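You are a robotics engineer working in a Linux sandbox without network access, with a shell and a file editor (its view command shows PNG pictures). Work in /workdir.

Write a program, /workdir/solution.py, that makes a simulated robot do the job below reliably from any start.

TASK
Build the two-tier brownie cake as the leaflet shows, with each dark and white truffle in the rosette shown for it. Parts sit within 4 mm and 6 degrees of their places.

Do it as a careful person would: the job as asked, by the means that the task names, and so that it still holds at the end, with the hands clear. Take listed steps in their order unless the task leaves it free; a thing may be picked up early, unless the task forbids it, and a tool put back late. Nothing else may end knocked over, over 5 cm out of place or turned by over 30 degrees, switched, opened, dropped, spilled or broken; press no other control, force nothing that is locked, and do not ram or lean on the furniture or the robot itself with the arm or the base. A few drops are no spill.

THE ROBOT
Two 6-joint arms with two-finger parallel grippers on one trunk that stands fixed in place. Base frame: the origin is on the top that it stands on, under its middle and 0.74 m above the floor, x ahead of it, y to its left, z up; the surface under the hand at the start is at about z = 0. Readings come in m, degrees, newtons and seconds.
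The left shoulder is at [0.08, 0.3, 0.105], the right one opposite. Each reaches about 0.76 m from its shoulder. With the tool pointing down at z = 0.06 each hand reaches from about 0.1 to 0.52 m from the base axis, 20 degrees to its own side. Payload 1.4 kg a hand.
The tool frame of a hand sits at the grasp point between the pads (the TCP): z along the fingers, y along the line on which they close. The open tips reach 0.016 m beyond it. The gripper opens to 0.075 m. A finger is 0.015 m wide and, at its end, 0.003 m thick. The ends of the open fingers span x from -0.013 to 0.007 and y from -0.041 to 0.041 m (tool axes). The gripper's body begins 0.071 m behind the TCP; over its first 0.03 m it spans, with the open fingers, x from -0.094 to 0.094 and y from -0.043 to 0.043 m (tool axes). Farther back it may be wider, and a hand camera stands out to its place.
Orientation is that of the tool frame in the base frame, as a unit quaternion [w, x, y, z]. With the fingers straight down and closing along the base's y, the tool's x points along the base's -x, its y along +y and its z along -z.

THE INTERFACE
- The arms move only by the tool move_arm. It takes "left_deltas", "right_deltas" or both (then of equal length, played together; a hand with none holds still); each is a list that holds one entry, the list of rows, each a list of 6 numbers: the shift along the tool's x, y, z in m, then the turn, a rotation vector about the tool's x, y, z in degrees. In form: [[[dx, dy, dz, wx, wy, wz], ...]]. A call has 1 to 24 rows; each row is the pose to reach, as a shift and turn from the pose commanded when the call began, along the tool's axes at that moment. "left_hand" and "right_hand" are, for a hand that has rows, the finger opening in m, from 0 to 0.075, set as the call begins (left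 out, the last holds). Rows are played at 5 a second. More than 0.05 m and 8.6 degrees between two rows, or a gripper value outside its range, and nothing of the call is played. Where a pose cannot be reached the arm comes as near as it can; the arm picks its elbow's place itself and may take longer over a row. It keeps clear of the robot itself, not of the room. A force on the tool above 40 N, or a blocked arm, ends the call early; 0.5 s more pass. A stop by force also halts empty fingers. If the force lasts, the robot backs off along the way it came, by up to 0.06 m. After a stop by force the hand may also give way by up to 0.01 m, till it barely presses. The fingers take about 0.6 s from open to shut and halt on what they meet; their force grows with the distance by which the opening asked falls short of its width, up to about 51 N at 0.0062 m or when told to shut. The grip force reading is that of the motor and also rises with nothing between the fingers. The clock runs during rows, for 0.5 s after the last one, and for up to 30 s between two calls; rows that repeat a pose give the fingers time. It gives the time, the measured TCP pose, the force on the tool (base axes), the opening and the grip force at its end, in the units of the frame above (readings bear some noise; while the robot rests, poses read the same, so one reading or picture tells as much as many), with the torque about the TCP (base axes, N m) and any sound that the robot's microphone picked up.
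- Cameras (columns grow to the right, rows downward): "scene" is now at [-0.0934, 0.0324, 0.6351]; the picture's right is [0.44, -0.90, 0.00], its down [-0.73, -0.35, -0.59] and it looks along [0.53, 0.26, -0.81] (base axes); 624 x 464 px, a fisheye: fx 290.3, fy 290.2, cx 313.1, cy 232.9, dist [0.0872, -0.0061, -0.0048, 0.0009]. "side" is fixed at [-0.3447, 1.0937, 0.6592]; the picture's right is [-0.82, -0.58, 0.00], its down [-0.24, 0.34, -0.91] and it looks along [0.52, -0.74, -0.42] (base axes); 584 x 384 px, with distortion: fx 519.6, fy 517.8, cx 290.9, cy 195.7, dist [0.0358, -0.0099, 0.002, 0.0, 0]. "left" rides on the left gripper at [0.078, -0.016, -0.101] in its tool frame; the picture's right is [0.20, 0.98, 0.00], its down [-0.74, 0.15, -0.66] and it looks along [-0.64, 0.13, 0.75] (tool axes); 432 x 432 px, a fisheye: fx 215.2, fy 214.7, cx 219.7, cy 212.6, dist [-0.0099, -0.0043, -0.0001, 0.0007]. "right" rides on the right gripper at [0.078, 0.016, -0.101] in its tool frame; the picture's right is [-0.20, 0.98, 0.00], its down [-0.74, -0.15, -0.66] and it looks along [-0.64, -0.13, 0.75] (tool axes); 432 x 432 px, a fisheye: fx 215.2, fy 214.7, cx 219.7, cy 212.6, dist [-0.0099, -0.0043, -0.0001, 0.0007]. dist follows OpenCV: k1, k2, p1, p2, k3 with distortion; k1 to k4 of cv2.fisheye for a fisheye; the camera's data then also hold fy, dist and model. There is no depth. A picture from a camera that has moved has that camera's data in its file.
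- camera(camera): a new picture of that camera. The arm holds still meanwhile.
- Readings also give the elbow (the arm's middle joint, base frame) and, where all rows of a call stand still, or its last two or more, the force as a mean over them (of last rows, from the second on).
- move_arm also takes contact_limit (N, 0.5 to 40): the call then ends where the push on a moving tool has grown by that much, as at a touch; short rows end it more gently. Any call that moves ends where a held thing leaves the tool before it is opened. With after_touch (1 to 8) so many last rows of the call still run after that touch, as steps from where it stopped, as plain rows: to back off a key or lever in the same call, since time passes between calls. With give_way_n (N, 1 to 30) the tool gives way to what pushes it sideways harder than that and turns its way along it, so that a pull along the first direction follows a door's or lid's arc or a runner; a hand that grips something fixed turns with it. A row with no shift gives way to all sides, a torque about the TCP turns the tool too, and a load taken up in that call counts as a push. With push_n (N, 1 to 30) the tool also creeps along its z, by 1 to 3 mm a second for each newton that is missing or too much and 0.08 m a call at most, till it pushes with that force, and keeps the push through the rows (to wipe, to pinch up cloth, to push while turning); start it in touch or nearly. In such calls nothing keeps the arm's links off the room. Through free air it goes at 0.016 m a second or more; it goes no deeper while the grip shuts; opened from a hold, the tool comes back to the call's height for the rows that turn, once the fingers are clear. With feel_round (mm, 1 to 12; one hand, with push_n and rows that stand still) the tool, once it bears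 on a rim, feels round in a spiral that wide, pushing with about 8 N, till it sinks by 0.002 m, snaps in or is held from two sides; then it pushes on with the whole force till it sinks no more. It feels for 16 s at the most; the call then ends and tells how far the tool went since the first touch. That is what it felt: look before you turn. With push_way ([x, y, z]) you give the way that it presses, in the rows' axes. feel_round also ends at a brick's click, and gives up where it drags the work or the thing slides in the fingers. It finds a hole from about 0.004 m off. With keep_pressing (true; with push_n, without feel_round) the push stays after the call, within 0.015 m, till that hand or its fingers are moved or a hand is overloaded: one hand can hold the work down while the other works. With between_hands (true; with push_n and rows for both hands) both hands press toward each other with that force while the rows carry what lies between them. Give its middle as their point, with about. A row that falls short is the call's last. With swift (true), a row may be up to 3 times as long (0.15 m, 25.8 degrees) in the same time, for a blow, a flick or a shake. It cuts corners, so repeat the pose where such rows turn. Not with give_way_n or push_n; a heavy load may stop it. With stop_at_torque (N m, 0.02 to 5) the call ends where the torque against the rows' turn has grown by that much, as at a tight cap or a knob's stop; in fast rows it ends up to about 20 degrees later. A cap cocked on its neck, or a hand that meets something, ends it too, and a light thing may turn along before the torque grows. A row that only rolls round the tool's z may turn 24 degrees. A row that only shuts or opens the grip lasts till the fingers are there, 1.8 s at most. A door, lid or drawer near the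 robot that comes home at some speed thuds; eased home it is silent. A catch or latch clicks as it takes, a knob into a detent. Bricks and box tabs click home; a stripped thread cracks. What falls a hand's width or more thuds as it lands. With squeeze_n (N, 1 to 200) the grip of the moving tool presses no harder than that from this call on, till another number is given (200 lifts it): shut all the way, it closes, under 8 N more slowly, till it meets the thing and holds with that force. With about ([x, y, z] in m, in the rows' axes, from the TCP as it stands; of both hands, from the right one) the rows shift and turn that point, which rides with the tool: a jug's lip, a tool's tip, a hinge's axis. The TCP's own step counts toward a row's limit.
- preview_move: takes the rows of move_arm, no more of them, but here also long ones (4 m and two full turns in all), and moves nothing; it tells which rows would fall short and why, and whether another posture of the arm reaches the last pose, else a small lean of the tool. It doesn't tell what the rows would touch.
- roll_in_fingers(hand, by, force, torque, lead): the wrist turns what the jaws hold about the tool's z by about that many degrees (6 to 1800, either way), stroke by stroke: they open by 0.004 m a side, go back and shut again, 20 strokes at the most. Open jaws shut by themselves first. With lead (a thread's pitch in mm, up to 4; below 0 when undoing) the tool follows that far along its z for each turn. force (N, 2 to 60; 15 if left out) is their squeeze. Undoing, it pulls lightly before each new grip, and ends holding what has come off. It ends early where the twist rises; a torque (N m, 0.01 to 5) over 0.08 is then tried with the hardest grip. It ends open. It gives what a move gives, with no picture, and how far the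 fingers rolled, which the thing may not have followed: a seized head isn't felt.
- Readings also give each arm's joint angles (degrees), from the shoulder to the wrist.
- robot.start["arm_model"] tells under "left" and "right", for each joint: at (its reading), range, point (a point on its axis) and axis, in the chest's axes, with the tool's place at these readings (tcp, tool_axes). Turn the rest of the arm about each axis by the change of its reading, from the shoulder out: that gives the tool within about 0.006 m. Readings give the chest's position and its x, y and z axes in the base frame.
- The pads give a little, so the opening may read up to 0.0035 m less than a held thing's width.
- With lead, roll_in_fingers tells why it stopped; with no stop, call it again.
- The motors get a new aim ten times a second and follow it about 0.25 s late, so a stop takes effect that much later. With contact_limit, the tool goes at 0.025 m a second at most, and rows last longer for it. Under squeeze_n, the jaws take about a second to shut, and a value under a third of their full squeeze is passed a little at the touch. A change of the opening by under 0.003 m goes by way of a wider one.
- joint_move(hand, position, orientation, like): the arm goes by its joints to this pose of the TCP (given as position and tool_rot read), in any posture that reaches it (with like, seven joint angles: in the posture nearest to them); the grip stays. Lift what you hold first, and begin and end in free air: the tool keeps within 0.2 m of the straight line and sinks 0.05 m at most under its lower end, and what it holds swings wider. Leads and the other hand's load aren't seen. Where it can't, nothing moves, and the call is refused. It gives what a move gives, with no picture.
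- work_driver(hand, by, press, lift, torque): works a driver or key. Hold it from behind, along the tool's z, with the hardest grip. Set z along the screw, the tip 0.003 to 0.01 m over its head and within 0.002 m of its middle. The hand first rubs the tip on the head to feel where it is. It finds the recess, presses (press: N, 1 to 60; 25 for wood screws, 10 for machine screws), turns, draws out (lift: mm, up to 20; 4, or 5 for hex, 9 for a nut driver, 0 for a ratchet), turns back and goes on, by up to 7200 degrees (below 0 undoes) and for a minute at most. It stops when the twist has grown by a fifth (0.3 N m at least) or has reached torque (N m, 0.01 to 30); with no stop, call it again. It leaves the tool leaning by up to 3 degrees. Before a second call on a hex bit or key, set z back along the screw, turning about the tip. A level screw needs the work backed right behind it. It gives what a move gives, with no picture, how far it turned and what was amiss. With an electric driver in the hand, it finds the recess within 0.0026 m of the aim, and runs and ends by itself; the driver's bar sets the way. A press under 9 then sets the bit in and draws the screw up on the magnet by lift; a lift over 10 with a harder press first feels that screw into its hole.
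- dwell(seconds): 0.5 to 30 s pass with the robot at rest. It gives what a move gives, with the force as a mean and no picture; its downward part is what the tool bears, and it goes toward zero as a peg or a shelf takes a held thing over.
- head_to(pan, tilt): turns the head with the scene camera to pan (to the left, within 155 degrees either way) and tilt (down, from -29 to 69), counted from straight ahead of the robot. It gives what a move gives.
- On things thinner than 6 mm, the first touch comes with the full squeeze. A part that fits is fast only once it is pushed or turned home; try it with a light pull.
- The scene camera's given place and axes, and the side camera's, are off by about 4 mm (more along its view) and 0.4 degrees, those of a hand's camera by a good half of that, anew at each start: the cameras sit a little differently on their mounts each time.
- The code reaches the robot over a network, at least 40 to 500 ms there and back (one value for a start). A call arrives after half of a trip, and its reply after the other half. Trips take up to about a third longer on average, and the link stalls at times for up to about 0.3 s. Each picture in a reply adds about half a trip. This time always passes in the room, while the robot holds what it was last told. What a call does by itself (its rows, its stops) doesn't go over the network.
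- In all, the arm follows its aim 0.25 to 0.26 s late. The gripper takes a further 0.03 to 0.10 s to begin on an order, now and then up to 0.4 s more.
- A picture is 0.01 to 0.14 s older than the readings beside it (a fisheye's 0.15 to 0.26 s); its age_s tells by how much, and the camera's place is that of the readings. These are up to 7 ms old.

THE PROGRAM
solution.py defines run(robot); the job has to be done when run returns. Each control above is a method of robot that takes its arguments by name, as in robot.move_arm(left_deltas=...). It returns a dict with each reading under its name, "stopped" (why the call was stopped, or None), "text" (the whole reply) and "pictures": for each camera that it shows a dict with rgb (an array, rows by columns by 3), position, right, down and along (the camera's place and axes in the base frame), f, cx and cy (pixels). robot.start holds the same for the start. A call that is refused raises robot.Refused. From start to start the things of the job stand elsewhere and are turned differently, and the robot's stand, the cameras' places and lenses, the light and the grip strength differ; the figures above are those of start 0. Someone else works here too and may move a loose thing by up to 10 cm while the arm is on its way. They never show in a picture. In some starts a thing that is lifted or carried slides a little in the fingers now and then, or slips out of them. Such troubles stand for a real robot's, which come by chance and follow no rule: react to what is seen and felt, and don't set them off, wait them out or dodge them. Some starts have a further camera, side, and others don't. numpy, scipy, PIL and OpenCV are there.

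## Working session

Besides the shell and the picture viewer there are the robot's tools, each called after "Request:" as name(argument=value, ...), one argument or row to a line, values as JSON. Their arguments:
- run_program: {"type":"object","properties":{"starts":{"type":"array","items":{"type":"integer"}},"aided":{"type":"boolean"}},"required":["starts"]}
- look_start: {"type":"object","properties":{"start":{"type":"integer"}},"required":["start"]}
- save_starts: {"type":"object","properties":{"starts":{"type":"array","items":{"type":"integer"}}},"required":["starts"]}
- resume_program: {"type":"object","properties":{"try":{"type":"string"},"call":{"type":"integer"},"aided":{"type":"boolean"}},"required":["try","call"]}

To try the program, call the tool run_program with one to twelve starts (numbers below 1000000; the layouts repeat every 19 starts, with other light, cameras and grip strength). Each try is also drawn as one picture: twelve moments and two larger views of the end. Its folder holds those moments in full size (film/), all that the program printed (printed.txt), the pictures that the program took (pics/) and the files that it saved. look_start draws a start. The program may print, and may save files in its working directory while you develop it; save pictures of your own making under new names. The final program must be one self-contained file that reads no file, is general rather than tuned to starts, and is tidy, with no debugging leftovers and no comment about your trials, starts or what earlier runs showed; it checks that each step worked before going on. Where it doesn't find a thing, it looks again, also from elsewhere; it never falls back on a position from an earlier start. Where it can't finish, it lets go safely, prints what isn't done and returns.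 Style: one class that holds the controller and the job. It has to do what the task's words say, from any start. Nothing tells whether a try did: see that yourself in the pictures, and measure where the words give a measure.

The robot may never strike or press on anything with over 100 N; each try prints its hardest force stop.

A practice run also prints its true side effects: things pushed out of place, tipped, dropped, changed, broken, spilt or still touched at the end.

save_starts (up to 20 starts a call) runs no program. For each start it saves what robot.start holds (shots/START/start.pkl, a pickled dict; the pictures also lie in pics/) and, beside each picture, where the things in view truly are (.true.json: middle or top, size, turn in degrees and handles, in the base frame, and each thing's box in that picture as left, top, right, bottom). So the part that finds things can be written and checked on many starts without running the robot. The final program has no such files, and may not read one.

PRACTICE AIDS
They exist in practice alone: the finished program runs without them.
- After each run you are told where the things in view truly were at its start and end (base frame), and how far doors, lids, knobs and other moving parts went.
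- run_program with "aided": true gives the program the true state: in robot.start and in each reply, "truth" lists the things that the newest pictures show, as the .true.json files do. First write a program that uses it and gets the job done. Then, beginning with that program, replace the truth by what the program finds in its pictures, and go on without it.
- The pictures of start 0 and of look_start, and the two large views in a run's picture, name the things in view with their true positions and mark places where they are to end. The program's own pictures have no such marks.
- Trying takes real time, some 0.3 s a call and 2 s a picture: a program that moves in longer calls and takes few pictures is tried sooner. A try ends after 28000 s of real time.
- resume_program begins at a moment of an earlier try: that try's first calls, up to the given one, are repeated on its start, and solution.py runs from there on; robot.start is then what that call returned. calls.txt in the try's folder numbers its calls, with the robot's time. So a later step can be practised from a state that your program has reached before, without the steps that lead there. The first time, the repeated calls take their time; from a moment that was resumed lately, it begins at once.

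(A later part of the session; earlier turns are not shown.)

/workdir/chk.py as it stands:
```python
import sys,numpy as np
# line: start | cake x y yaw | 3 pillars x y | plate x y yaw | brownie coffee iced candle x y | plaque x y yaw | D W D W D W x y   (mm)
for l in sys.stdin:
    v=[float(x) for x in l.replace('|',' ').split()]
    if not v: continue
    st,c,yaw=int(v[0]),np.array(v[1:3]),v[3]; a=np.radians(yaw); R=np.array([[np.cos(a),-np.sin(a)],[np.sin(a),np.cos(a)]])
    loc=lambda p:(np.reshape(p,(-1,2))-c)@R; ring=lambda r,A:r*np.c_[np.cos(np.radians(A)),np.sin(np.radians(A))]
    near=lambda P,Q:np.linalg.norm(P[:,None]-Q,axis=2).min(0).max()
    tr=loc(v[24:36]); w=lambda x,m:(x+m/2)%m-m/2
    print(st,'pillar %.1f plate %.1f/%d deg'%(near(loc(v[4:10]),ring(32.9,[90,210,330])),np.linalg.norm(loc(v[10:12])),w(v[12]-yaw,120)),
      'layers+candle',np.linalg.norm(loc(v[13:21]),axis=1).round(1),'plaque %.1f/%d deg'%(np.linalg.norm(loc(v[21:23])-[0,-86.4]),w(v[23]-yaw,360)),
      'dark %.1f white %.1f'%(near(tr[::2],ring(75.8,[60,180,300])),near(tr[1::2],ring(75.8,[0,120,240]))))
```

Request:
run_program(
  starts=[136,137,138,139,140,141,142,143,144,145,146,147],
)

```text
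start 136: the program ran to its end; ended at 1121 s after 521 calls; force stops 0; side effects: none; picture: runs/031_start136/film.png
truly, at the start (base frame, m): glazed brownie cake middle [0.343, 0.054, 0.031], turned -90.0 degrees; cake pillar middle [0.46, 0.36, 0.052], turned -90.0 degrees; cake pillar middle [0.46, 0.315, 0.052], turned -90.0 degrees; cake pillar middle [0.46, 0.27, 0.052], turned -90.0 degrees; tier plate middle [0.243, 0.294, 0.031], turned -145.0 degrees; brownie layer middle [0.627, 0.328, 0.01], turned 7.0 degrees; coffee sponge layer middle [0.553, -0.314, 0.01], turned -5.0 degrees; iced top layer middle [0.443, -0.149, 0.013], turned 117.0 degrees; pink candle middle [0.385, -0.295, 0.039], turned -90.0 degrees; chocolate plaque middle [0.385, -0.344, 0.022], turned -90.0 degrees; dark truffle middle [0.507, 0.066, 0.011], turned -177.0 degrees; white truffle middle [0.176, -0.249, 0.011], turned 91.0 degrees; dark truffle middle [0.298, -0.341, 0.011], turned -20.0 degrees; white truffle middle [0.432, -0.247, 0.011], turned 96.0 degrees; dark truffle middle [0.255, -0.38, 0.011], turned 0.0 degrees; white truffle middle [0.189, -0.127, 0.011], turned -83.0 degrees
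truly, at the end (base frame, m): glazed brownie cake middle [0.343, 0.054, 0.031], turned -90.0 degrees; cake pillar middle [0.376, 0.055, 0.064], turned 165.0 degrees; cake pillar middle [0.326, 0.083, 0.064], turned -180.0 degrees; cake pillar middle [0.326, 0.025, 0.064], turned -121.0 degrees; tier plate middle [0.343, 0.055, 0.133], turned 151.0 degrees; brownie layer middle [0.343, 0.055, 0.126], turned -36.0 degrees; coffee sponge layer middle [0.343, 0.055, 0.146], turned 39.0 degrees; iced top layer middle [0.344, 0.054, 0.169], turned 149.0 degrees; pink candle middle [0.344, 0.055, 0.199], turned -31.0 degrees; chocolate plaque middle [0.256, 0.054, 0.07], turned -90.0 degrees; dark truffle middle [0.277, 0.016, 0.063], turned -173.0 degrees; white truffle middle [0.277, 0.091, 0.063], turned -109.0 degrees; dark truffle middle [0.408, 0.016, 0.063], turned 55.0 degrees; white truffle middle [0.409, 0.092, 0.063], turned 106.0 degrees; dark truffle middle [0.342, 0.13, 0.063], turned 46.0 degrees; white truffle middle [0.343, -0.021, 0.063], turned -155.0 degrees
The pillar has slid in the fingers; allowing for that.
The pillar did not go down; lifting it to try again.
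Looking again, as the dark truffle is not where it was.

start 137: the program ran to its end; ended at 1016 s after 494 calls; force stops 0; side effects: none; picture: runs/031_start137/film.png
truly, at the start (base frame, m): glazed brownie cake middle [0.319, 0.147, 0.031], turned -93.0 degrees; cake pillar middle [0.46, 0.46, 0.052], turned -90.0 degrees; cake pillar middle [0.46, 0.415, 0.052], turned -90.0 degrees; cake pillar middle [0.46, 0.37, 0.052], turned -90.0 degrees; tier plate middle [0.342, 0.45, 0.031], turned -178.0 degrees; brownie layer middle [0.148, 0.52, 0.01], turned 149.0 degrees; coffee sponge layer middle [0.273, -0.33, 0.01], turned -164.0 degrees; iced top layer middle [0.395, -0.07, 0.013], turned 164.0 degrees; pink candle middle [0.385, -0.195, 0.039], turned -90.0 degrees; chocolate plaque middle [0.385, -0.244, 0.022], turned -90.0 degrees; dark truffle middle [0.145, 0.109, 0.011], turned 144.0 degrees; white truffle middle [0.117, -0.016, 0.011], turned 24.0 degrees; dark truffle middle [0.224, -0.096, 0.011], turned -129.0 degrees; white truffle middle [0.201, -0.222, 0.011], turned 25.0 degrees; dark truffle middle [0.508, -0.013, 0.011], turned 89.0 degrees; white truffle middle [0.282, -0.112, 0.011], turned -59.0 degrees
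truly, at the end (base frame, m): glazed brownie cake middle [0.319, 0.147, 0.031], turned -93.0 degrees; cake pillar middle [0.352, 0.146, 0.064], turned 177.0 degrees; cake pillar middle [0.304, 0.177, 0.064], turned 176.0 degrees; cake pillar middle [0.301, 0.119, 0.064], turned -137.0 degrees; tier plate middle [0.319, 0.146, 0.133], turned 147.0 degrees; brownie layer middle [0.319, 0.147, 0.126], turned 56.0 degrees; coffee sponge layer middle [0.32, 0.147, 0.146], turned -154.0 degrees; iced top layer middle [0.319, 0.147, 0.169], turned 177.0 degrees; pink candle middle [0.32, 0.146, 0.199], turned -63.0 degrees; chocolate plaque middle [0.232, 0.152, 0.07], turned -93.0 degrees; dark truffle middle [0.382, 0.107, 0.063], turned 170.0 degrees; white truffle middle [0.315, 0.071, 0.063], turned 19.0 degrees; dark truffle middle [0.321, 0.223, 0.063], turned -57.0 degrees; white truffle middle [0.255, 0.189, 0.063], turned 4.0 degrees; dark truffle middle [0.251, 0.113, 0.063], turned 128.0 degrees; white truffle middle [0.386, 0.182, 0.063], turned -2.0 degrees

start 138: the program ran to its end; ended at 905 s after 426 calls; force stops 0; side effects: none; picture: runs/031_start138/film.png
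truly, at the start (base frame, m): glazed brownie cake middle [0.31, 0.2, 0.031], turned -176.0 degrees; cake pillar middle [0.46, 0.56, 0.052], turned -90.0 degrees; cake pillar middle [0.46, 0.515, 0.052], turned -90.0 degrees; cake pillar middle [0.46, 0.47, 0.052], turned -90.0 degrees; tier plate middle [0.145, 0.435, 0.031], turned -154.0 degrees; brownie layer middle [0.599, 0.577, 0.01], turned 6.0 degrees; coffee sponge layer middle [0.569, -0.04, 0.01], turned 76.0 degrees; iced top layer middle [0.534, -0.17, 0.013], turned 37.0 degrees; pink candle middle [0.385, -0.095, 0.039], turned -90.0 degrees; chocolate plaque middle [0.385, -0.144, 0.022], turned -90.0 degrees; dark truffle middle [0.479, 0.087, 0.011], turned -22.0 degrees; white truffle middle [0.12, -0.041, 0.011], turned 27.0 degrees; dark truffle middle [0.304, -0.054, 0.011], turned -111.0 degrees; white truffle middle [0.106, 0.007, 0.011], turned -119.0 degrees; dark truffle middle [0.456, -0.065, 0.011], turned 38.0 degrees; white truffle middle [0.488, 0.241, 0.011], turned -150.0 degrees
truly, at the end (base frame, m): glazed brownie cake middle [0.31, 0.2, 0.031], turned -176.0 degrees; cake pillar middle [0.28, 0.214, 0.064], turned -145.0 degrees; cake pillar middle [0.337, 0.219, 0.064], turned -160.0 degrees; cake pillar middle [0.312, 0.167, 0.064], turned -176.0 degrees; tier plate middle [0.145, 0.435, 0.031], turned -154.0 degrees; brownie layer middle [0.599, 0.577, 0.01], turned 6.0 degrees; coffee sponge layer middle [0.569, -0.04, 0.01], turned 76.0 degrees; iced top layer middle [0.534, -0.17, 0.013], turned 37.0 degrees; pink candle middle [0.385, -0.095, 0.039], turned -90.0 degrees; chocolate plaque middle [0.385, -0.144, 0.022], turned -90.0 degrees; dark truffle middle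 [0.385, 0.207, 0.063], turned -2.0 degrees; white truffle middle [0.234, 0.195, 0.063], turned 12.0 degrees; dark truffle middle [0.277, 0.132, 0.063], turned -71.0 degrees; white truffle middle [0.352, 0.137, 0.063], turned -102.0 degrees; dark truffle middle [0.456, -0.065, 0.011], turned 38.0 degrees; white truffle middle [0.533, 0.419, 0.012], turned -105.0 degrees
Looking again, as the left arm stopped: stopped in row 22 (left hand): the held thing left the tool; the commanded pose is now the measured one.
Looking again, as the white truffle cannot be turned over.
Looking again, as the white truffle cannot be turned over.
Looking again, as the white truffle cannot be turned over.
Looking again, as the white truffle cannot be turned over.
Looking again, as the white truffle cannot be turned over.
Looking again, as the white truffle cannot be turned over.
Looking again, as the white truffle cannot be turned over.
Looking again, as the white truffle cannot be turned over.
Looking again, as the white truffle cannot be turned over.
Looking again, as the white truffle cannot be turned over.
Not done: white truffle, dark truffle, plaque, tier plate, brownie layer, coffee sponge layer, iced top layer, candle

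start 139: the program ran to its end; ended at 1224 s after 503 calls; force stops 0; side effects: none; picture: runs/031_start139/film.png
truly, at the start (base frame, m): glazed brownie cake middle [0.252, 0.06, 0.031], turned -95.0 degrees; cake pillar middle [0.36, 0.36, 0.052], turned -90.0 degrees; cake pillar middle [0.36, 0.315, 0.052], turned -90.0 degrees; cake pillar middle [0.36, 0.27, 0.052], turned -90.0 degrees; tier plate middle [0.215, 0.266, 0.031], turned 87.0 degrees; brownie layer middle [0.455, 0.372, 0.01], turned 163.0 degrees; coffee sponge layer middle [0.51, -0.272, 0.01], turned 52.0 degrees; iced top layer middle [0.383, -0.347, 0.013], turned 58.0 degrees; pink candle middle [0.285, -0.295, 0.039], turned -90.0 degrees; chocolate plaque middle [0.285, -0.344, 0.022], turned -90.0 degrees; dark truffle middle [0.063, -0.051, 0.011], turned 21.0 degrees; white truffle middle [0.237, -0.184, 0.011], turned -96.0 degrees; dark truffle middle [0.042, 0.135, 0.011], turned 69.0 degrees; white truffle middle [0.34, -0.267, 0.011], turned 4.0 degrees; dark truffle middle [0.313, -0.102, 0.011], turned 63.0 degrees; white truffle middle [0.336, -0.201, 0.011], turned 19.0 degrees
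truly, at the end (base frame, m): glazed brownie cake middle [0.252, 0.06, 0.031], turned -95.0 degrees; cake pillar middle [0.238, 0.09, 0.064], turned 175.0 degrees; cake pillar middle [0.233, 0.033, 0.064], turned -155.0 degrees; cake pillar middle [0.284, 0.058, 0.064], turned -80.0 degrees; tier plate middle [0.251, 0.061, 0.133], turned 25.0 degrees; brownie layer middle [0.251, 0.061, 0.126], turned 113.0 degrees; coffee sponge layer middle [0.251, 0.061, 0.146], turned 107.0 degrees; iced top layer middle [0.251, 0.061, 0.169], turned 129.0 degrees; pink candle middle [0.251, 0.061, 0.199], turned -6.0 degrees; chocolate plaque middle [0.165, 0.068, 0.07], turned -94.0 degrees; dark truffle middle [0.183, 0.028, 0.063], turned 20.0 degrees; white truffle middle [0.246, -0.016, 0.063], turned -25.0 degrees; dark truffle middle [0.313, 0.017, 0.063], turned 169.0 degrees; white truffle middle [0.321, 0.092, 0.063], turned 63.0 degrees; dark truffle middle [0.259, 0.136, 0.063], turned 83.0 degrees; white truffle middle [0.19, 0.104, 0.063], turned 109.0 degrees
The dark truffle did not go down; lifting it to try again.
Looking again, as there is no room round the dark truffle.

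start 140: the program ran to its end; ended at 1004 s after 485 calls; force stops 0; side effects: none; picture: runs/031_start140/film.png
truly, at the start (base frame, m): glazed brownie cake middle [0.323, 0.192, 0.031], turned -88.0 degrees; cake pillar middle [0.46, 0.56, 0.052], turned -90.0 degrees; cake pillar middle [0.46, 0.515, 0.052], turned -90.0 degrees; cake pillar middle [0.46, 0.47, 0.052], turned -90.0 degrees; tier plate middle [0.34, 0.481, 0.031], turned 12.0 degrees; brownie layer middle [0.369, 0.63, 0.01], turned 156.0 degrees; coffee sponge layer middle [0.183, -0.144, 0.01], turned -89.0 degrees; iced top layer middle [0.505, 0.234, 0.013], turned 142.0 degrees; pink candle middle [0.385, -0.095, 0.039], turned -90.0 degrees; chocolate plaque middle [0.385, -0.144, 0.022], turned -90.0 degrees; dark truffle middle [0.266, 0.022, 0.011], turned 72.0 degrees; white truffle middle [0.335, 0.015, 0.011], turned 111.0 degrees; dark truffle middle [0.257, -0.151, 0.011], turned 45.0 degrees; white truffle middle [0.435, 0.026, 0.011], turned -28.0 degrees; dark truffle middle [0.481, -0.126, 0.011], turned 140.0 degrees; white truffle middle [0.524, 0.39, 0.011], turned 168.0 degrees
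truly, at the end (base frame, m): glazed brownie cake middle [0.323, 0.192, 0.031], turned -88.0 degrees; cake pillar middle [0.308, 0.162, 0.064], turned -133.0 degrees; cake pillar middle [0.306, 0.22, 0.064], turned -163.0 degrees; cake pillar middle [0.356, 0.192, 0.064], turned -163.0 degrees; tier plate middle [0.323, 0.191, 0.133], turned -89.0 degrees; brownie layer middle [0.323, 0.192, 0.126], turned 80.0 degrees; coffee sponge layer middle [0.323, 0.191, 0.146], turned -45.0 degrees; iced top layer middle [0.324, 0.192, 0.169], turned 144.0 degrees; pink candle middle [0.323, 0.192, 0.199], turned -72.0 degrees; chocolate plaque middle [0.236, 0.188, 0.07], turned -88.0 degrees; dark truffle middle [0.389, 0.156, 0.063], turned 104.0 degrees; white truffle middle [0.325, 0.116, 0.063], turned 129.0 degrees; dark truffle middle [0.32, 0.267, 0.063], turned 149.0 degrees; white truffle middle [0.387, 0.231, 0.063], turned 24.0 degrees; dark truffle middle [0.259, 0.151, 0.063], turned 173.0 degrees; white truffle middle [0.255, 0.227, 0.063], turned 141.0 degrees

start 141: the program ran to its end; ended at 1071 s after 552 calls; force stops 0; side effects: none; picture: runs/031_start141/film.png
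truly, at the start (base frame, m): glazed brownie cake middle [0.298, 0.171, 0.031], turned -75.0 degrees; cake pillar middle [0.46, 0.46, 0.052], turned -90.0 degrees; cake pillar middle [0.46, 0.415, 0.052], turned -90.0 degrees; cake pillar middle [0.46, 0.37, 0.052], turned -90.0 degrees; tier plate middle [0.281, 0.478, 0.031], turned -96.0 degrees; brownie layer middle [0.54, 0.423, 0.01], turned 22.0 degrees; coffee sponge layer middle [0.557, -0.12, 0.01], turned 24.0 degrees; iced top layer middle [0.344, -0.099, 0.013], turned -110.0 degrees; pink candle middle [0.385, -0.195, 0.039], turned -90.0 degrees; chocolate plaque middle [0.385, -0.244, 0.022], turned -90.0 degrees; dark truffle middle [0.52, 0.062, 0.011], turned -139.0 degrees; white truffle middle [0.099, -0.174, 0.011], turned 29.0 degrees; dark truffle middle [0.48, -0.174, 0.011], turned -144.0 degrees; white truffle middle [0.438, -0.013, 0.011], turned 98.0 degrees; dark truffle middle [0.252, -0.015, 0.011], turned 85.0 degrees; white truffle middle [0.22, -0.097, 0.011], turned 84.0 degrees
truly, at the end (base frame, m): glazed brownie cake middle [0.298, 0.171, 0.031], turned -75.0 degrees; cake pillar middle [0.33, 0.18, 0.064], turned -180.0 degrees; cake pillar middle [0.275, 0.194, 0.064], turned -179.0 degrees; cake pillar middle [0.29, 0.139, 0.064], turned -135.0 degrees; tier plate middle [0.299, 0.17, 0.133], turned 165.0 degrees; brownie layer middle [0.298, 0.17, 0.126], turned -22.0 degrees; coffee sponge layer middle [0.299, 0.17, 0.146], turned 68.0 degrees; iced top layer middle [0.299, 0.17, 0.169], turned -83.0 degrees; pink candle middle [0.3, 0.169, 0.199], turned -59.0 degrees; chocolate plaque middle [0.215, 0.147, 0.07], turned -75.0 degrees; dark truffle middle [0.279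, 0.243, 0.063], turned -120.0 degrees; white truffle middle [0.224, 0.19, 0.063], turned 6.0 degrees; dark truffle middle [0.245, 0.117, 0.063], turned -146.0 degrees; white truffle middle [0.351, 0.225, 0.063], turned 158.0 degrees; dark truffle middle [0.371, 0.152, 0.063], turned 115.0 degrees; white truffle middle [0.318, 0.098, 0.063], turned 113.0 degrees
Looking again, as the tier plate is not where it was.

start 142: the program ran to its end; ended at 937 s after 499 calls; force stops 0; side effects: none; picture: runs/031_start142/film.png
truly, at the start (base frame, m): glazed brownie cake middle [0.33, -0.05, 0.031], turned -90.0 degrees; cake pillar middle [0.46, 0.26, 0.052], turned -95.0 degrees; cake pillar middle [0.46, 0.215, 0.052], turned -90.0 degrees; cake pillar middle [0.46, 0.17, 0.052], turned -90.0 degrees; tier plate middle [0.12, 0.102, 0.031], turned 114.0 degrees; brownie layer middle [0.261, 0.149, 0.01], turned -79.0 degrees; coffee sponge layer middle [0.498, -0.43, 0.01], turned -26.0 degrees; iced top layer middle [0.26, -0.449, 0.013], turned -30.0 degrees; pink candle middle [0.385, -0.395, 0.039], turned -90.0 degrees; chocolate plaque middle [0.385, -0.444, 0.022], turned -90.0 degrees; dark truffle middle [0.333, -0.326, 0.011], turned -113.0 degrees; white truffle middle [0.331, -0.257, 0.011], turned 32.0 degrees; dark truffle middle [0.522, -0.197, 0.011], turned -78.0 degrees; white truffle middle [0.467, -0.299, 0.011], turned -73.0 degrees; dark truffle middle [0.488, -0.128, 0.011], turned -72.0 degrees; white truffle middle [0.121, -0.026, 0.011], turned -58.0 degrees
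truly, at the end (base frame, m): glazed brownie cake middle [0.33, -0.05, 0.031], turned -90.0 degrees; cake pillar middle [0.314, -0.079, 0.064], turned -155.0 degrees; cake pillar middle [0.314, -0.021, 0.064], turned -74.0 degrees; cake pillar middle [0.363, -0.05, 0.064], turned -75.0 degrees; tier plate middle [0.33, -0.049, 0.133], turned 150.0 degrees; brownie layer middle [0.329, -0.049, 0.126], turned -94.0 degrees; coffee sponge layer middle [0.329, -0.05, 0.146], turned 64.0 degrees; iced top layer middle [0.33, -0.05, 0.169], turned -1.0 degrees; pink candle middle [0.33, -0.05, 0.199], turned -31.0 degrees; chocolate plaque middle [0.244, -0.051, 0.07], turned -90.0 degrees; dark truffle middle [0.396, -0.088, 0.063], turned -113.0 degrees; white truffle middle [0.329, -0.126, 0.063], turned 16.0 degrees; dark truffle middle [0.264, -0.088, 0.063], turned -65.0 degrees; white truffle middle [0.396, -0.013, 0.063], turned -30.0 degrees; dark truffle middle [0.329, 0.026, 0.063], turned -56.0 degrees; white truffle middle [0.265, -0.013, 0.063], turned -12.0 degrees
Looking again, as the iced top layer is not where it was.

start 143: the program ran to its end; ended at 1021 s after 497 calls; force stops 0; side effects: none; picture: runs/031_start143/film.png
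truly, at the start (base frame, m): glazed brownie cake middle [0.323, 0.147, 0.031], turned -86.0 degrees; cake pillar middle [0.46, 0.46, 0.052], turned -90.0 degrees; cake pillar middle [0.46, 0.415, 0.052], turned -90.0 degrees; cake pillar middle [0.46, 0.37, 0.052], turned -90.0 degrees; tier plate middle [0.193, 0.367, 0.031], turned -25.0 degrees; brownie layer middle [0.348, 0.374, 0.01], turned 82.0 degrees; coffee sponge layer middle [0.478, -0.086, 0.01], turned 97.0 degrees; iced top layer middle [0.18, -0.132, 0.013], turned 153.0 degrees; pink candle middle [0.385, -0.195, 0.039], turned -90.0 degrees; chocolate plaque middle [0.385, -0.244, 0.022], turned -90.0 degrees; dark truffle middle [0.514, -0.151, 0.011], turned -4.0 degrees; white truffle middle [0.454, -0.307, 0.011], turned -13.0 degrees; dark truffle middle [0.3, -0.15, 0.011], turned 124.0 degrees; white truffle middle [0.23, -0.245, 0.011], turned -74.0 degrees; dark truffle middle [0.33, -0.082, 0.011], turned 105.0 degrees; white truffle middle [0.323, -0.272, 0.011], turned -153.0 degrees
truly, at the end (base frame, m): glazed brownie cake middle [0.323, 0.147, 0.031], turned -86.0 degrees; cake pillar middle [0.356, 0.15, 0.064], turned -177.0 degrees; cake pillar middle [0.304, 0.175, 0.064], turned -175.0 degrees; cake pillar middle [0.309, 0.118, 0.064], turned -146.0 degrees; tier plate middle [0.323, 0.147, 0.133], turned -86.0 degrees; brownie layer middle [0.323, 0.147, 0.126], turned 42.0 degrees; coffee sponge layer middle [0.323, 0.148, 0.146], turned 116.0 degrees; iced top layer middle [0.324, 0.147, 0.169], turned -158.0 degrees; pink candle middle [0.324, 0.147, 0.199], turned -56.0 degrees; chocolate plaque middle [0.237, 0.141, 0.07], turned -85.0 degrees; dark truffle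 middle [0.26, 0.104, 0.063], turned 1.0 degrees; white truffle middle [0.387, 0.191, 0.063], turned 36.0 degrees; dark truffle middle [0.318, 0.223, 0.063], turned 159.0 degrees; white truffle middle [0.255, 0.181, 0.063], turned 35.0 degrees; dark truffle middle [0.391, 0.114, 0.063], turned 107.0 degrees; white truffle middle [0.328, 0.071, 0.063], turned -103.0 degrees
Looking again, as the dark truffle is not where it was.

start 144: the program ran to its end; ended at 956 s after 482 calls; force stops 0; side effects: none; picture: runs/031_start144/film.png
truly, at the start (base frame, m): glazed brownie cake middle [0.334, 0.135, 0.031], turned -91.0 degrees; cake pillar middle [0.46, 0.46, 0.052], turned -90.0 degrees; cake pillar middle [0.46, 0.415, 0.052], turned -90.0 degrees; cake pillar middle [0.46, 0.37, 0.052], turned -90.0 degrees; tier plate middle [0.328, 0.347, 0.031], turned 39.0 degrees; brownie layer middle [0.181, 0.368, 0.01], turned 112.0 degrees; coffee sponge layer middle [0.299, -0.111, 0.01], turned -105.0 degrees; iced top layer middle [0.509, 0.084, 0.013], turned 103.0 degrees; pink candle middle [0.385, -0.195, 0.039], turned -90.0 degrees; chocolate plaque middle [0.385, -0.244, 0.022], turned -90.0 degrees; dark truffle middle [0.45, -0.022, 0.011], turned -156.0 degrees; white truffle middle [0.428, -0.357, 0.011], turned -11.0 degrees; dark truffle middle [0.59, -0.06, 0.011], turned 141.0 degrees; white truffle middle [0.246, -0.33, 0.011], turned 98.0 degrees; dark truffle middle [0.435, -0.122, 0.011], turned -21.0 degrees; white truffle middle [0.251, -0.229, 0.011], turned -19.0 degrees
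truly, at the end (base frame, m): glazed brownie cake middle [0.334, 0.135, 0.031], turned -91.0 degrees; cake pillar middle [0.367, 0.135, 0.064], turned 179.0 degrees; cake pillar middle [0.319, 0.164, 0.064], turned 179.0 degrees; cake pillar middle [0.317, 0.107, 0.064], turned -136.0 degrees; tier plate middle [0.334, 0.136, 0.133], turned 29.0 degrees; brownie layer middle [0.334, 0.137, 0.126], turned 14.0 degrees; coffee sponge layer middle [0.334, 0.136, 0.146], turned -79.0 degrees; iced top layer middle [0.335, 0.136, 0.169], turned 117.0 degrees; pink candle middle [0.336, 0.136, 0.199], turned -61.0 degrees; chocolate plaque middle [0.248, 0.138, 0.07], turned -91.0 degrees; dark truffle middle [0.399, 0.096, 0.063], turned -128.0 degrees; white truffle middle [0.401, 0.173, 0.063], turned 32.0 degrees; dark truffle middle [0.268, 0.1, 0.063], turned 165.0 degrees; white truffle middle [0.269, 0.176, 0.063], turned 130.0 degrees; dark truffle middle [0.337, 0.211, 0.063], turned -11.0 degrees; white truffle middle [0.331, 0.059, 0.063], turned 10.0 degrees
The white truffle did not go down; lifting it to try again.

start 145: the program ran to its end; ended at 911 s after 468 calls; force stops 0; side effects: none; picture: runs/031_start145/film.png
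truly, at the start (base frame, m): glazed brownie cake middle [0.288, 0.103, 0.031], turned -91.0 degrees; cake pillar middle [0.41, 0.41, 0.052], turned -90.0 degrees; cake pillar middle [0.41, 0.365, 0.052], turned -90.0 degrees; cake pillar middle [0.41, 0.32, 0.052], turned -90.0 degrees; tier plate middle [0.533, 0.393, 0.031], turned 82.0 degrees; brownie layer middle [0.221, 0.334, 0.01], turned -99.0 degrees; coffee sponge layer middle [0.223, -0.079, 0.01], turned -166.0 degrees; iced top layer middle [0.34, -0.122, 0.013], turned 73.0 degrees; pink candle middle [0.335, -0.245, 0.039], turned -90.0 degrees; chocolate plaque middle [0.335, -0.294, 0.022], turned -90.0 degrees; dark truffle middle [0.255, -0.161, 0.011], turned 85.0 degrees; white truffle middle [0.249, -0.256, 0.011], turned -166.0 degrees; dark truffle middle [0.255, -0.317, 0.011], turned -56.0 degrees; white truffle middle [0.411, -0.255, 0.011], turned 38.0 degrees; dark truffle middle [0.46, -0.208, 0.011], turned -154.0 degrees; white truffle middle [0.349, -0.052, 0.011], turned -166.0 degrees
truly, at the end (base frame, m): glazed brownie cake middle [0.288, 0.103, 0.031], turned -91.0 degrees; cake pillar middle [0.321, 0.103, 0.064], turned 179.0 degrees; cake pillar middle [0.271, 0.132, 0.064], turned 179.0 degrees; cake pillar middle [0.271, 0.075, 0.064], turned -136.0 degrees; tier plate middle [0.287, 0.104, 0.133], turned 29.0 degrees; brownie layer middle [0.287, 0.104, 0.126], turned 169.0 degrees; coffee sponge layer middle [0.287, 0.104, 0.146], turned -153.0 degrees; iced top layer middle [0.287, 0.103, 0.169], turned 72.0 degrees; pink candle middle [0.287, 0.104, 0.199], turned -46.0 degrees; chocolate plaque middle [0.201, 0.106, 0.07], turned -91.0 degrees; dark truffle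 middle [0.353, 0.064, 0.063], turned 112.0 degrees; white truffle middle [0.222, 0.142, 0.063], turned -91.0 degrees; dark truffle middle [0.221, 0.066, 0.063], turned -28.0 degrees; white truffle middle [0.355, 0.141, 0.063], turned 143.0 degrees; dark truffle middle [0.289, 0.18, 0.063], turned -79.0 degrees; white truffle middle [0.286, 0.028, 0.063], turned -140.0 degrees
Looking again, as the white truffle is not where it was.

start 146: the program ran to its end; ended at 1040 s after 486 calls; force stops 0; side effects: none; picture: runs/031_start146/film.png
truly, at the start (base frame, m): glazed brownie cake middle [0.33, 0.15, 0.031], turned -90.0 degrees; cake pillar middle [0.46, 0.46, 0.052], turned -90.0 degrees; cake pillar middle [0.46, 0.415, 0.052], turned -90.0 degrees; cake pillar middle [0.46, 0.37, 0.052], turned -90.0 degrees; tier plate middle [0.344, 0.39, 0.031], turned 121.0 degrees; brownie layer middle [0.441, 0.577, 0.01], turned -176.0 degrees; coffee sponge layer middle [0.115, -0.008, 0.01], turned -55.0 degrees; iced top layer middle [0.375, -0.355, 0.013], turned -103.0 degrees; pink candle middle [0.385, -0.195, 0.039], turned -90.0 degrees; chocolate plaque middle [0.385, -0.244, 0.022], turned -90.0 degrees; dark truffle middle [0.479, 0.078, 0.011], turned 88.0 degrees; white truffle middle [0.136, 0.157, 0.011], turned 94.0 degrees; dark truffle middle [0.239, -0.253, 0.011], turned -81.0 degrees; white truffle middle [0.418, -0.046, 0.011], turned 162.0 degrees; dark truffle middle [0.465, -0.165, 0.011], turned 97.0 degrees; white truffle middle [0.271, -0.093, 0.011], turned 121.0 degrees
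truly, at the end (base frame, m): glazed brownie cake middle [0.33, 0.15, 0.031], turned -90.0 degrees; cake pillar middle [0.363, 0.15, 0.064], turned 179.0 degrees; cake pillar middle [0.314, 0.178, 0.064], turned 179.0 degrees; cake pillar middle [0.313, 0.121, 0.064], turned -136.0 degrees; tier plate middle [0.33, 0.149, 0.133], turned 30.0 degrees; brownie layer middle [0.33, 0.15, 0.126], turned 126.0 degrees; coffee sponge layer middle [0.33, 0.15, 0.146], turned 83.0 degrees; iced top layer middle [0.331, 0.149, 0.169], turned -58.0 degrees; pink candle middle [0.331, 0.149, 0.199], turned -60.0 degrees; chocolate plaque middle [0.243, 0.149, 0.07], turned -90.0 degrees; dark truffle middle [0.395, 0.113, 0.063], turned 59.0 degrees; white truffle middle [0.329, 0.075, 0.063], turned 92.0 degrees; dark truffle middle [0.263, 0.112, 0.063], turned 9.0 degrees; white truffle middle [0.264, 0.188, 0.063], turned 179.0 degrees; dark truffle middle [0.331, 0.226, 0.063], turned 125.0 degrees; white truffle middle [0.395, 0.188, 0.063], turned -178.0 degrees
Looking again, as the right arm stopped: stopped in row 6 (right hand): the held thing left the tool; the commanded pose is now the measured one.

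start 147: the program ran to its end; ended at 1040 s after 498 calls; force stops 0; side effects: none; picture: runs/031_start147/film.png
truly, at the start (base frame, m): glazed brownie cake middle [0.261, 0.144, 0.031], turned -77.0 degrees; cake pillar middle [0.46, 0.46, 0.052], turned -90.0 degrees; cake pillar middle [0.46, 0.415, 0.052], turned -90.0 degrees; cake pillar middle [0.46, 0.37, 0.052], turned -90.0 degrees; tier plate middle [0.268, 0.411, 0.031], turned 99.0 degrees; brownie layer middle [0.55, 0.398, 0.01], turned 89.0 degrees; coffee sponge layer middle [0.267, -0.082, 0.01], turned 78.0 degrees; iced top layer middle [0.489, -0.019, 0.013], turned -158.0 degrees; pink candle middle [0.385, -0.195, 0.039], turned -90.0 degrees; chocolate plaque middle [0.385, -0.244, 0.022], turned -90.0 degrees; dark truffle middle [0.335, -0.185, 0.011], turned -93.0 degrees; white truffle middle [0.273, -0.179, 0.011], turned 32.0 degrees; dark truffle middle [0.286, -0.301, 0.011], turned -77.0 degrees; white truffle middle [0.541, -0.204, 0.011], turned -66.0 degrees; dark truffle middle [0.464, -0.148, 0.011], turned -145.0 degrees; white truffle middle [0.448, 0.142, 0.011], turned 7.0 degrees
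truly, at the end (base frame, m): glazed brownie cake middle [0.261, 0.144, 0.031], turned -77.0 degrees; cake pillar middle [0.293, 0.151, 0.064], turned 179.0 degrees; cake pillar middle [0.238, 0.168, 0.064], turned 179.0 degrees; cake pillar middle [0.251, 0.113, 0.064], turned -151.0 degrees; tier plate middle [0.26, 0.145, 0.133], turned 43.0 degrees; brownie layer middle [0.259, 0.145, 0.126], turned 43.0 degrees; coffee sponge layer middle [0.259, 0.145, 0.146], turned 104.0 degrees; iced top layer middle [0.261, 0.145, 0.169], turned -160.0 degrees; pink candle middle [0.258, 0.147, 0.199], turned -64.0 degrees; chocolate plaque middle [0.176, 0.126, 0.07], turned -78.0 degrees; dark truffle middle [0.205, 0.093, 0.063], turned -34.0 degrees; white truffle middle [0.318, 0.195, 0.063], turned 91.0 degrees; dark truffle middle [0.334, 0.122, 0.063], turned -3.0 degrees; white truffle middle [0.188, 0.167, 0.063], turned -24.0 degrees; dark truffle middle [0.245, 0.218, 0.063], turned -107.0 degrees; white truffle middle [0.277, 0.071, 0.063], turned -10.0 degrees
```

```bash
cd /workdir && python chk.py <<'EOF'
136 343 54 -90 376 55 326 83 326 25 343 55 151 343 55 343 55 344 54 344 55 256 54 -90 277 16 277 91 408 16 409 92 342 130 343 -21
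137 319 147 -93 352 146 304 177 301 119 319 146 147 319 147 320 147 319 147 320 146 232 152 -93 382 107 315 71 321 223 255 189 251 113 386 182
139 252 60 -95 238 90 233 33 284 58 251 61 25 251 61 251 61 251 61 251 61 165 68 -94 183 28 246 -16 313 17 321 92 259 136 190 104
140 323 192 -88 308 162 306 220 356 192 323 191 -89 323 192 323 191 324 192 323 192 236 188 -88 389 156 325 116 320 267 387 231 259 151 255 227
141 298 171 -75 330 180 275 194 290 139 299 170 165 298 170 299 170 299 170 300 169 215 147 -75 279 243 224 190 245 117 351 225 371 152 318 98
142 330 -50 -90 314 -79 314 -21 363 -50 330 -49 150 329 -49 329 -50 330 -50 330 -50 244 -51 -90 396 -88 329 -126 264 -88 396 -13 329 26 265 -13
143 323 147 -86 356 150 304 175 309 118 323 147 -86 323 147 323 148 324 147 324 147 237 141 -85 260 104 387 191 318 223 255 181 391 114 328 71
144 334 135 -91 367 135 319 164 317 107 334 136 29 334 137 334 136 335 136 336 136 248 138 -91 399 96 401 173 268 100 269 176 337 211 331 59
145 288 103 -91 321 103 271 132 271 75 287 104 29 287 104 287 104 287 103 287 104 201 106 -91 353 64 222 142 221 66 355 141 289 180 286 28
146 330 150 -90 363 150 314 178 313 121 330 149 30 330 150 330 150 331 149 331 149 243 149 -90 395 113 329 75 263 112 264 188 331 226 395 188
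147 261 144 -77 293 151 238 168 251 113 260 145 43 259 145 259 145 261 145 258 147 176 126 -78 205 93 318 195 334 122 188 167 245 218 277 71
EOF
ls runs/031_start138 runs/031_start138/pics | head -30; grep -n "left the tool" runs/031_start138/calls.txt runs/031_start146/calls.txt | cut -c1-200; head -3 runs/031_start138/calls.txt | cut -c1-300
```

```text
136 pillar 1.0 plate 1.0/1 deg layers+candle [1.  1.  1.  1.4] plaque 0.6/0 deg dark 1.0 white 1.0
137 pillar 0.7 plate 1.0/0 deg layers+candle [0.  1.  0.  1.4] plaque 0.9/0 deg dark 2.0 white 0.8
139 pillar 1.2 plate 1.4/0 deg layers+candle [1.4 1.4 1.4 1.4] plaque 1.0/1 deg dark 1.2 white 0.8
140 pillar 1.2 plate 1.0/-1 deg layers+candle [0. 1. 1. 0.] plaque 1.2/0 deg dark 1.0 white 1.2
141 pillar 0.6 plate 1.4/0 deg layers+candle [1.  1.4 1.4 2.8] plaque 1.7/0 deg dark 1.4 white 1.0
142 pillar 0.7 plate 1.0/0 deg layers+candle [1.4 1.  0.  0. ] plaque 1.1/0 deg dark 1.0 white 1.1
143 pillar 0.9 plate 0.0/0 deg layers+candle [0. 1. 1. 1.] plaque 0.2/1 deg dark 0.6 white 2.0
144 pillar 1.0 plate 1.0/0 deg layers+candle [2.  1.  1.4 2.2] plaque 1.5/0 deg dark 1.8 white 2.0
145 pillar 1.1 plate 1.4/0 deg layers+candle [1.4 1.4 1.  1.4] plaque 1.6/0 deg dark 1.3 white 1.4
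146 pillar 0.7 plate 1.0/0 deg layers+candle [0.  0.  1.4 1.4] plaque 1.2/0 deg dark 1.4 white 1.3
147 pillar 0.6 plate 1.4/0 deg layers+candle [2.2 2.2 1.  4.2] plaque 1.7/-1 deg dark 1.1 white 1.7
runs/031_start138:
calls.txt
film
film.png
pics
printed.txt
solution.py

runs/031_start138/pics:
000_left.json
000_left.png
000_right.json
000_right.png
000_scene.json
000_scene.png
000_side.json
000_side.png
012_scene.json
012_scene.png
017_scene.json
017_scene.png
023_left.json
023_left.png
026_left.json
026_left.png
030_left.json
030_left.png
033_left.json
033_left.png
036_left.json
1 1.3 s head_to
2 2.1 s joint_move
3 3.1 s move_arm
```

View /workdir/runs/031_start138/film.png

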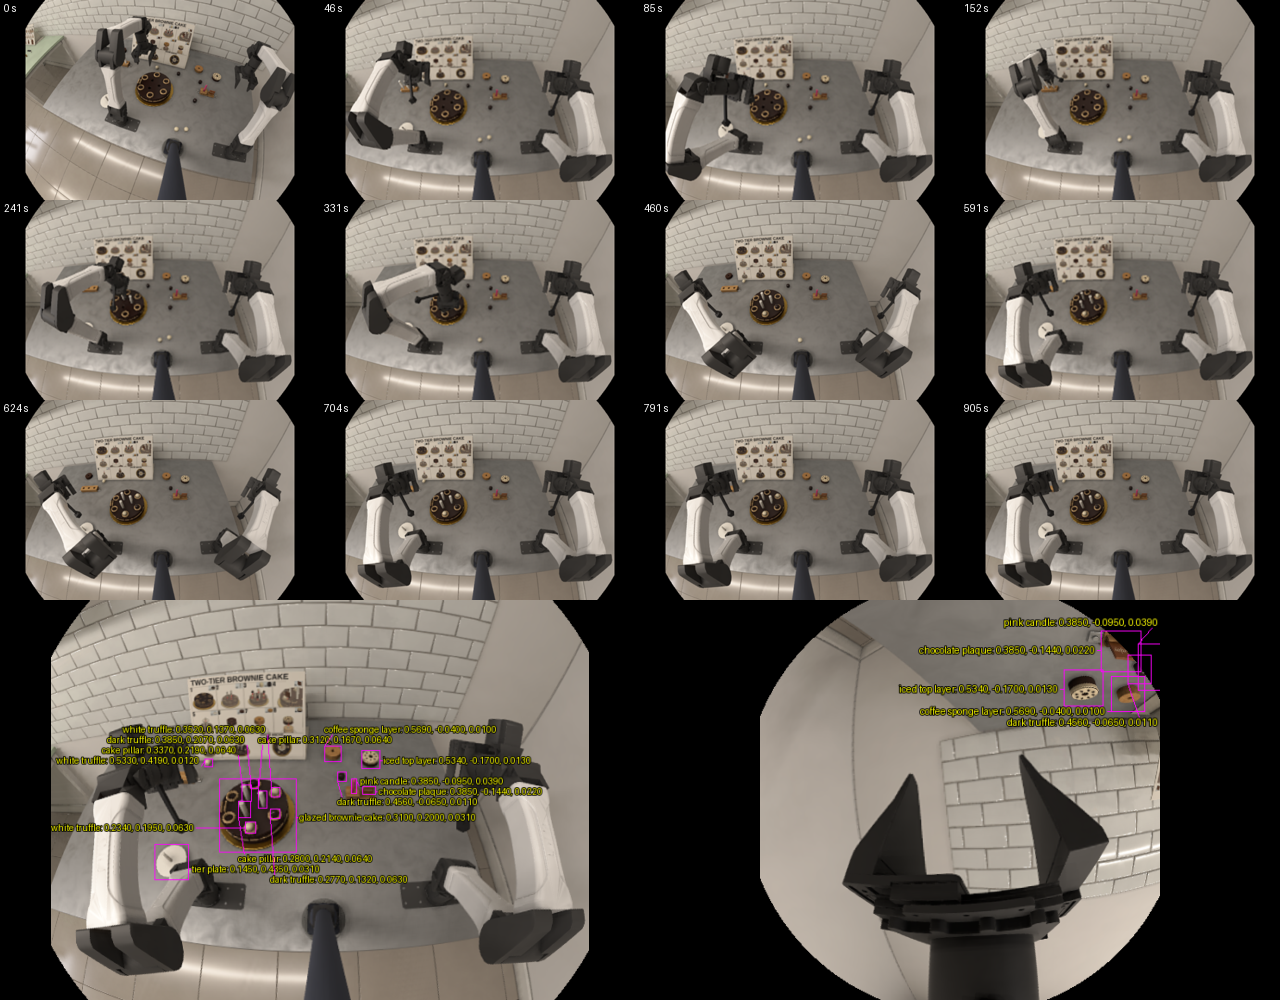

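View /workdir/runs/031_start147/film.png

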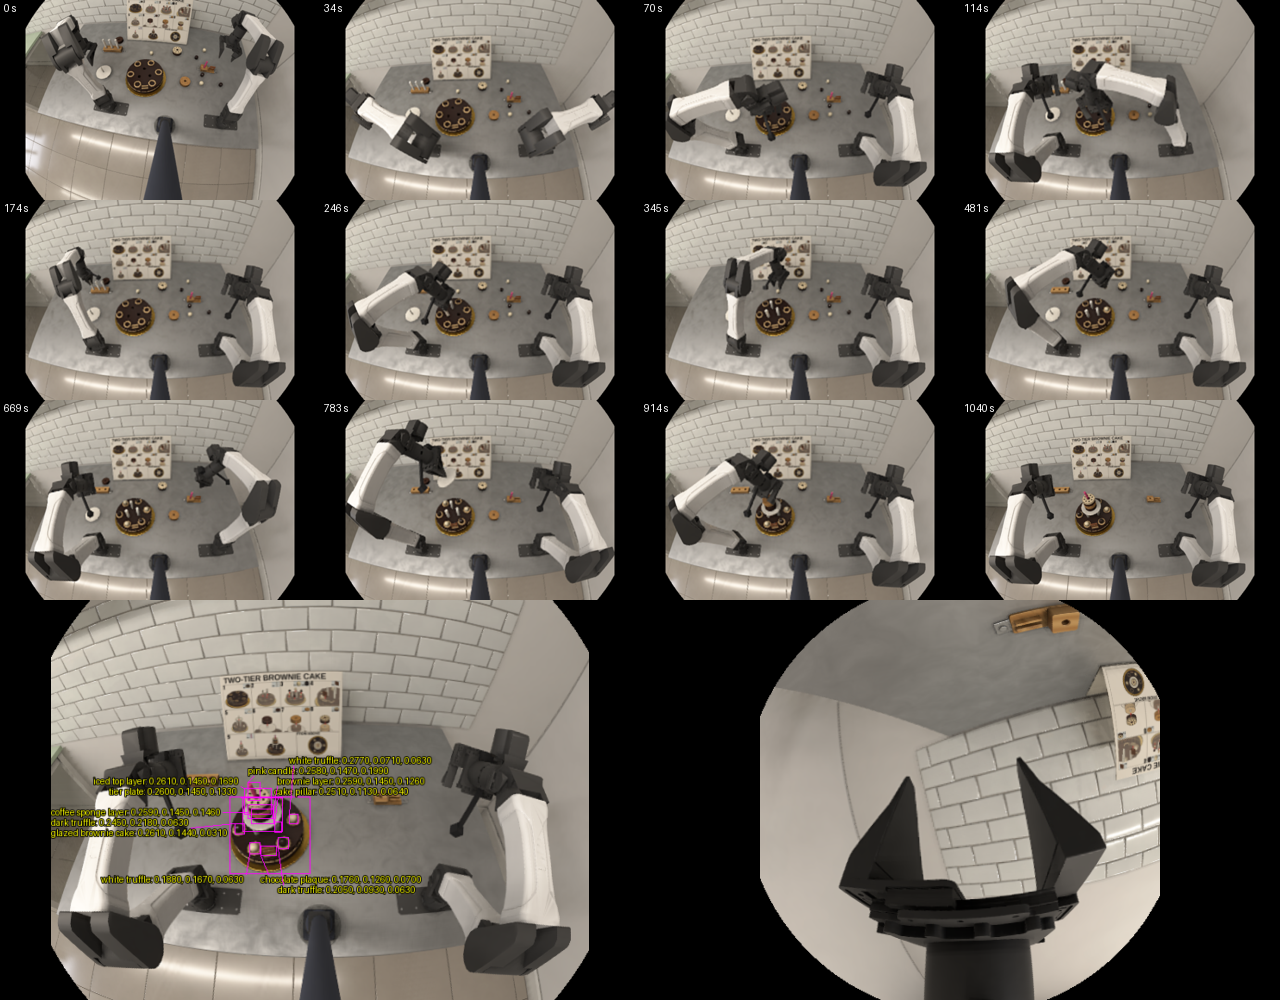

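```bash
cd /workdir && ls runs/031_start147/pics/*.png | tail -8; ls runs/031_start138/pics/*.png | tail -60 | xargs -n1 basename | tr '\n' ' '; python - <<'EOF'
import cv2,glob,numpy as np
fs=sorted(glob.glob('runs/031_start147/pics/*.png'))[-3:]
ims=[cv2.resize(cv2.imread(f)[40:340,70:370],None,fx=2,fy=2,interpolation=cv2.INTER_CUBIC) for f in fs]
cv2.imwrite('v/a.png',np.hstack(ims))
EOF
```

```text
runs/031_start147/pics/508_left.png
runs/031_start147/pics/511_left.png
runs/031_start147/pics/520_left.png
runs/031_start147/pics/523_left.png
runs/031_start147/pics/525_left.png
runs/031_start147/pics/533_left.png
runs/031_start147/pics/535_left.png
runs/031_start147/pics/549_left.png
268_left.png 269_right.png 274_scene.png 275_left.png 276_right.png 281_left.png 283_left.png 291_left.png 293_left.png 306_left.png 310_left.png 312_left.png 320_left.png 322_left.png 330_left.png 334_left.png 337_left.png 339_left.png 341_right.png 345_scene.png 346_left.png 347_right.png 350_scene.png 351_left.png 352_right.png 355_scene.png 356_left.png 357_right.png 362_scene.png 363_left.png 364_right.png 369_scene.png 370_left.png 371_right.png 375_left.png 378_left.png 384_scene.png 387_left.png 390_left.png 395_scene.png 398_left.png 401_left.png 406_scene.png 409_left.png 412_left.png 417_scene.png 420_left.png 423_left.png 428_scene.png 431_left.png 434_left.png 439_scene.png 442_left.png 445_left.png 450_scene.png 453_left.png 456_left.png 461_scene.png 464_left.png 467_left.png 
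```

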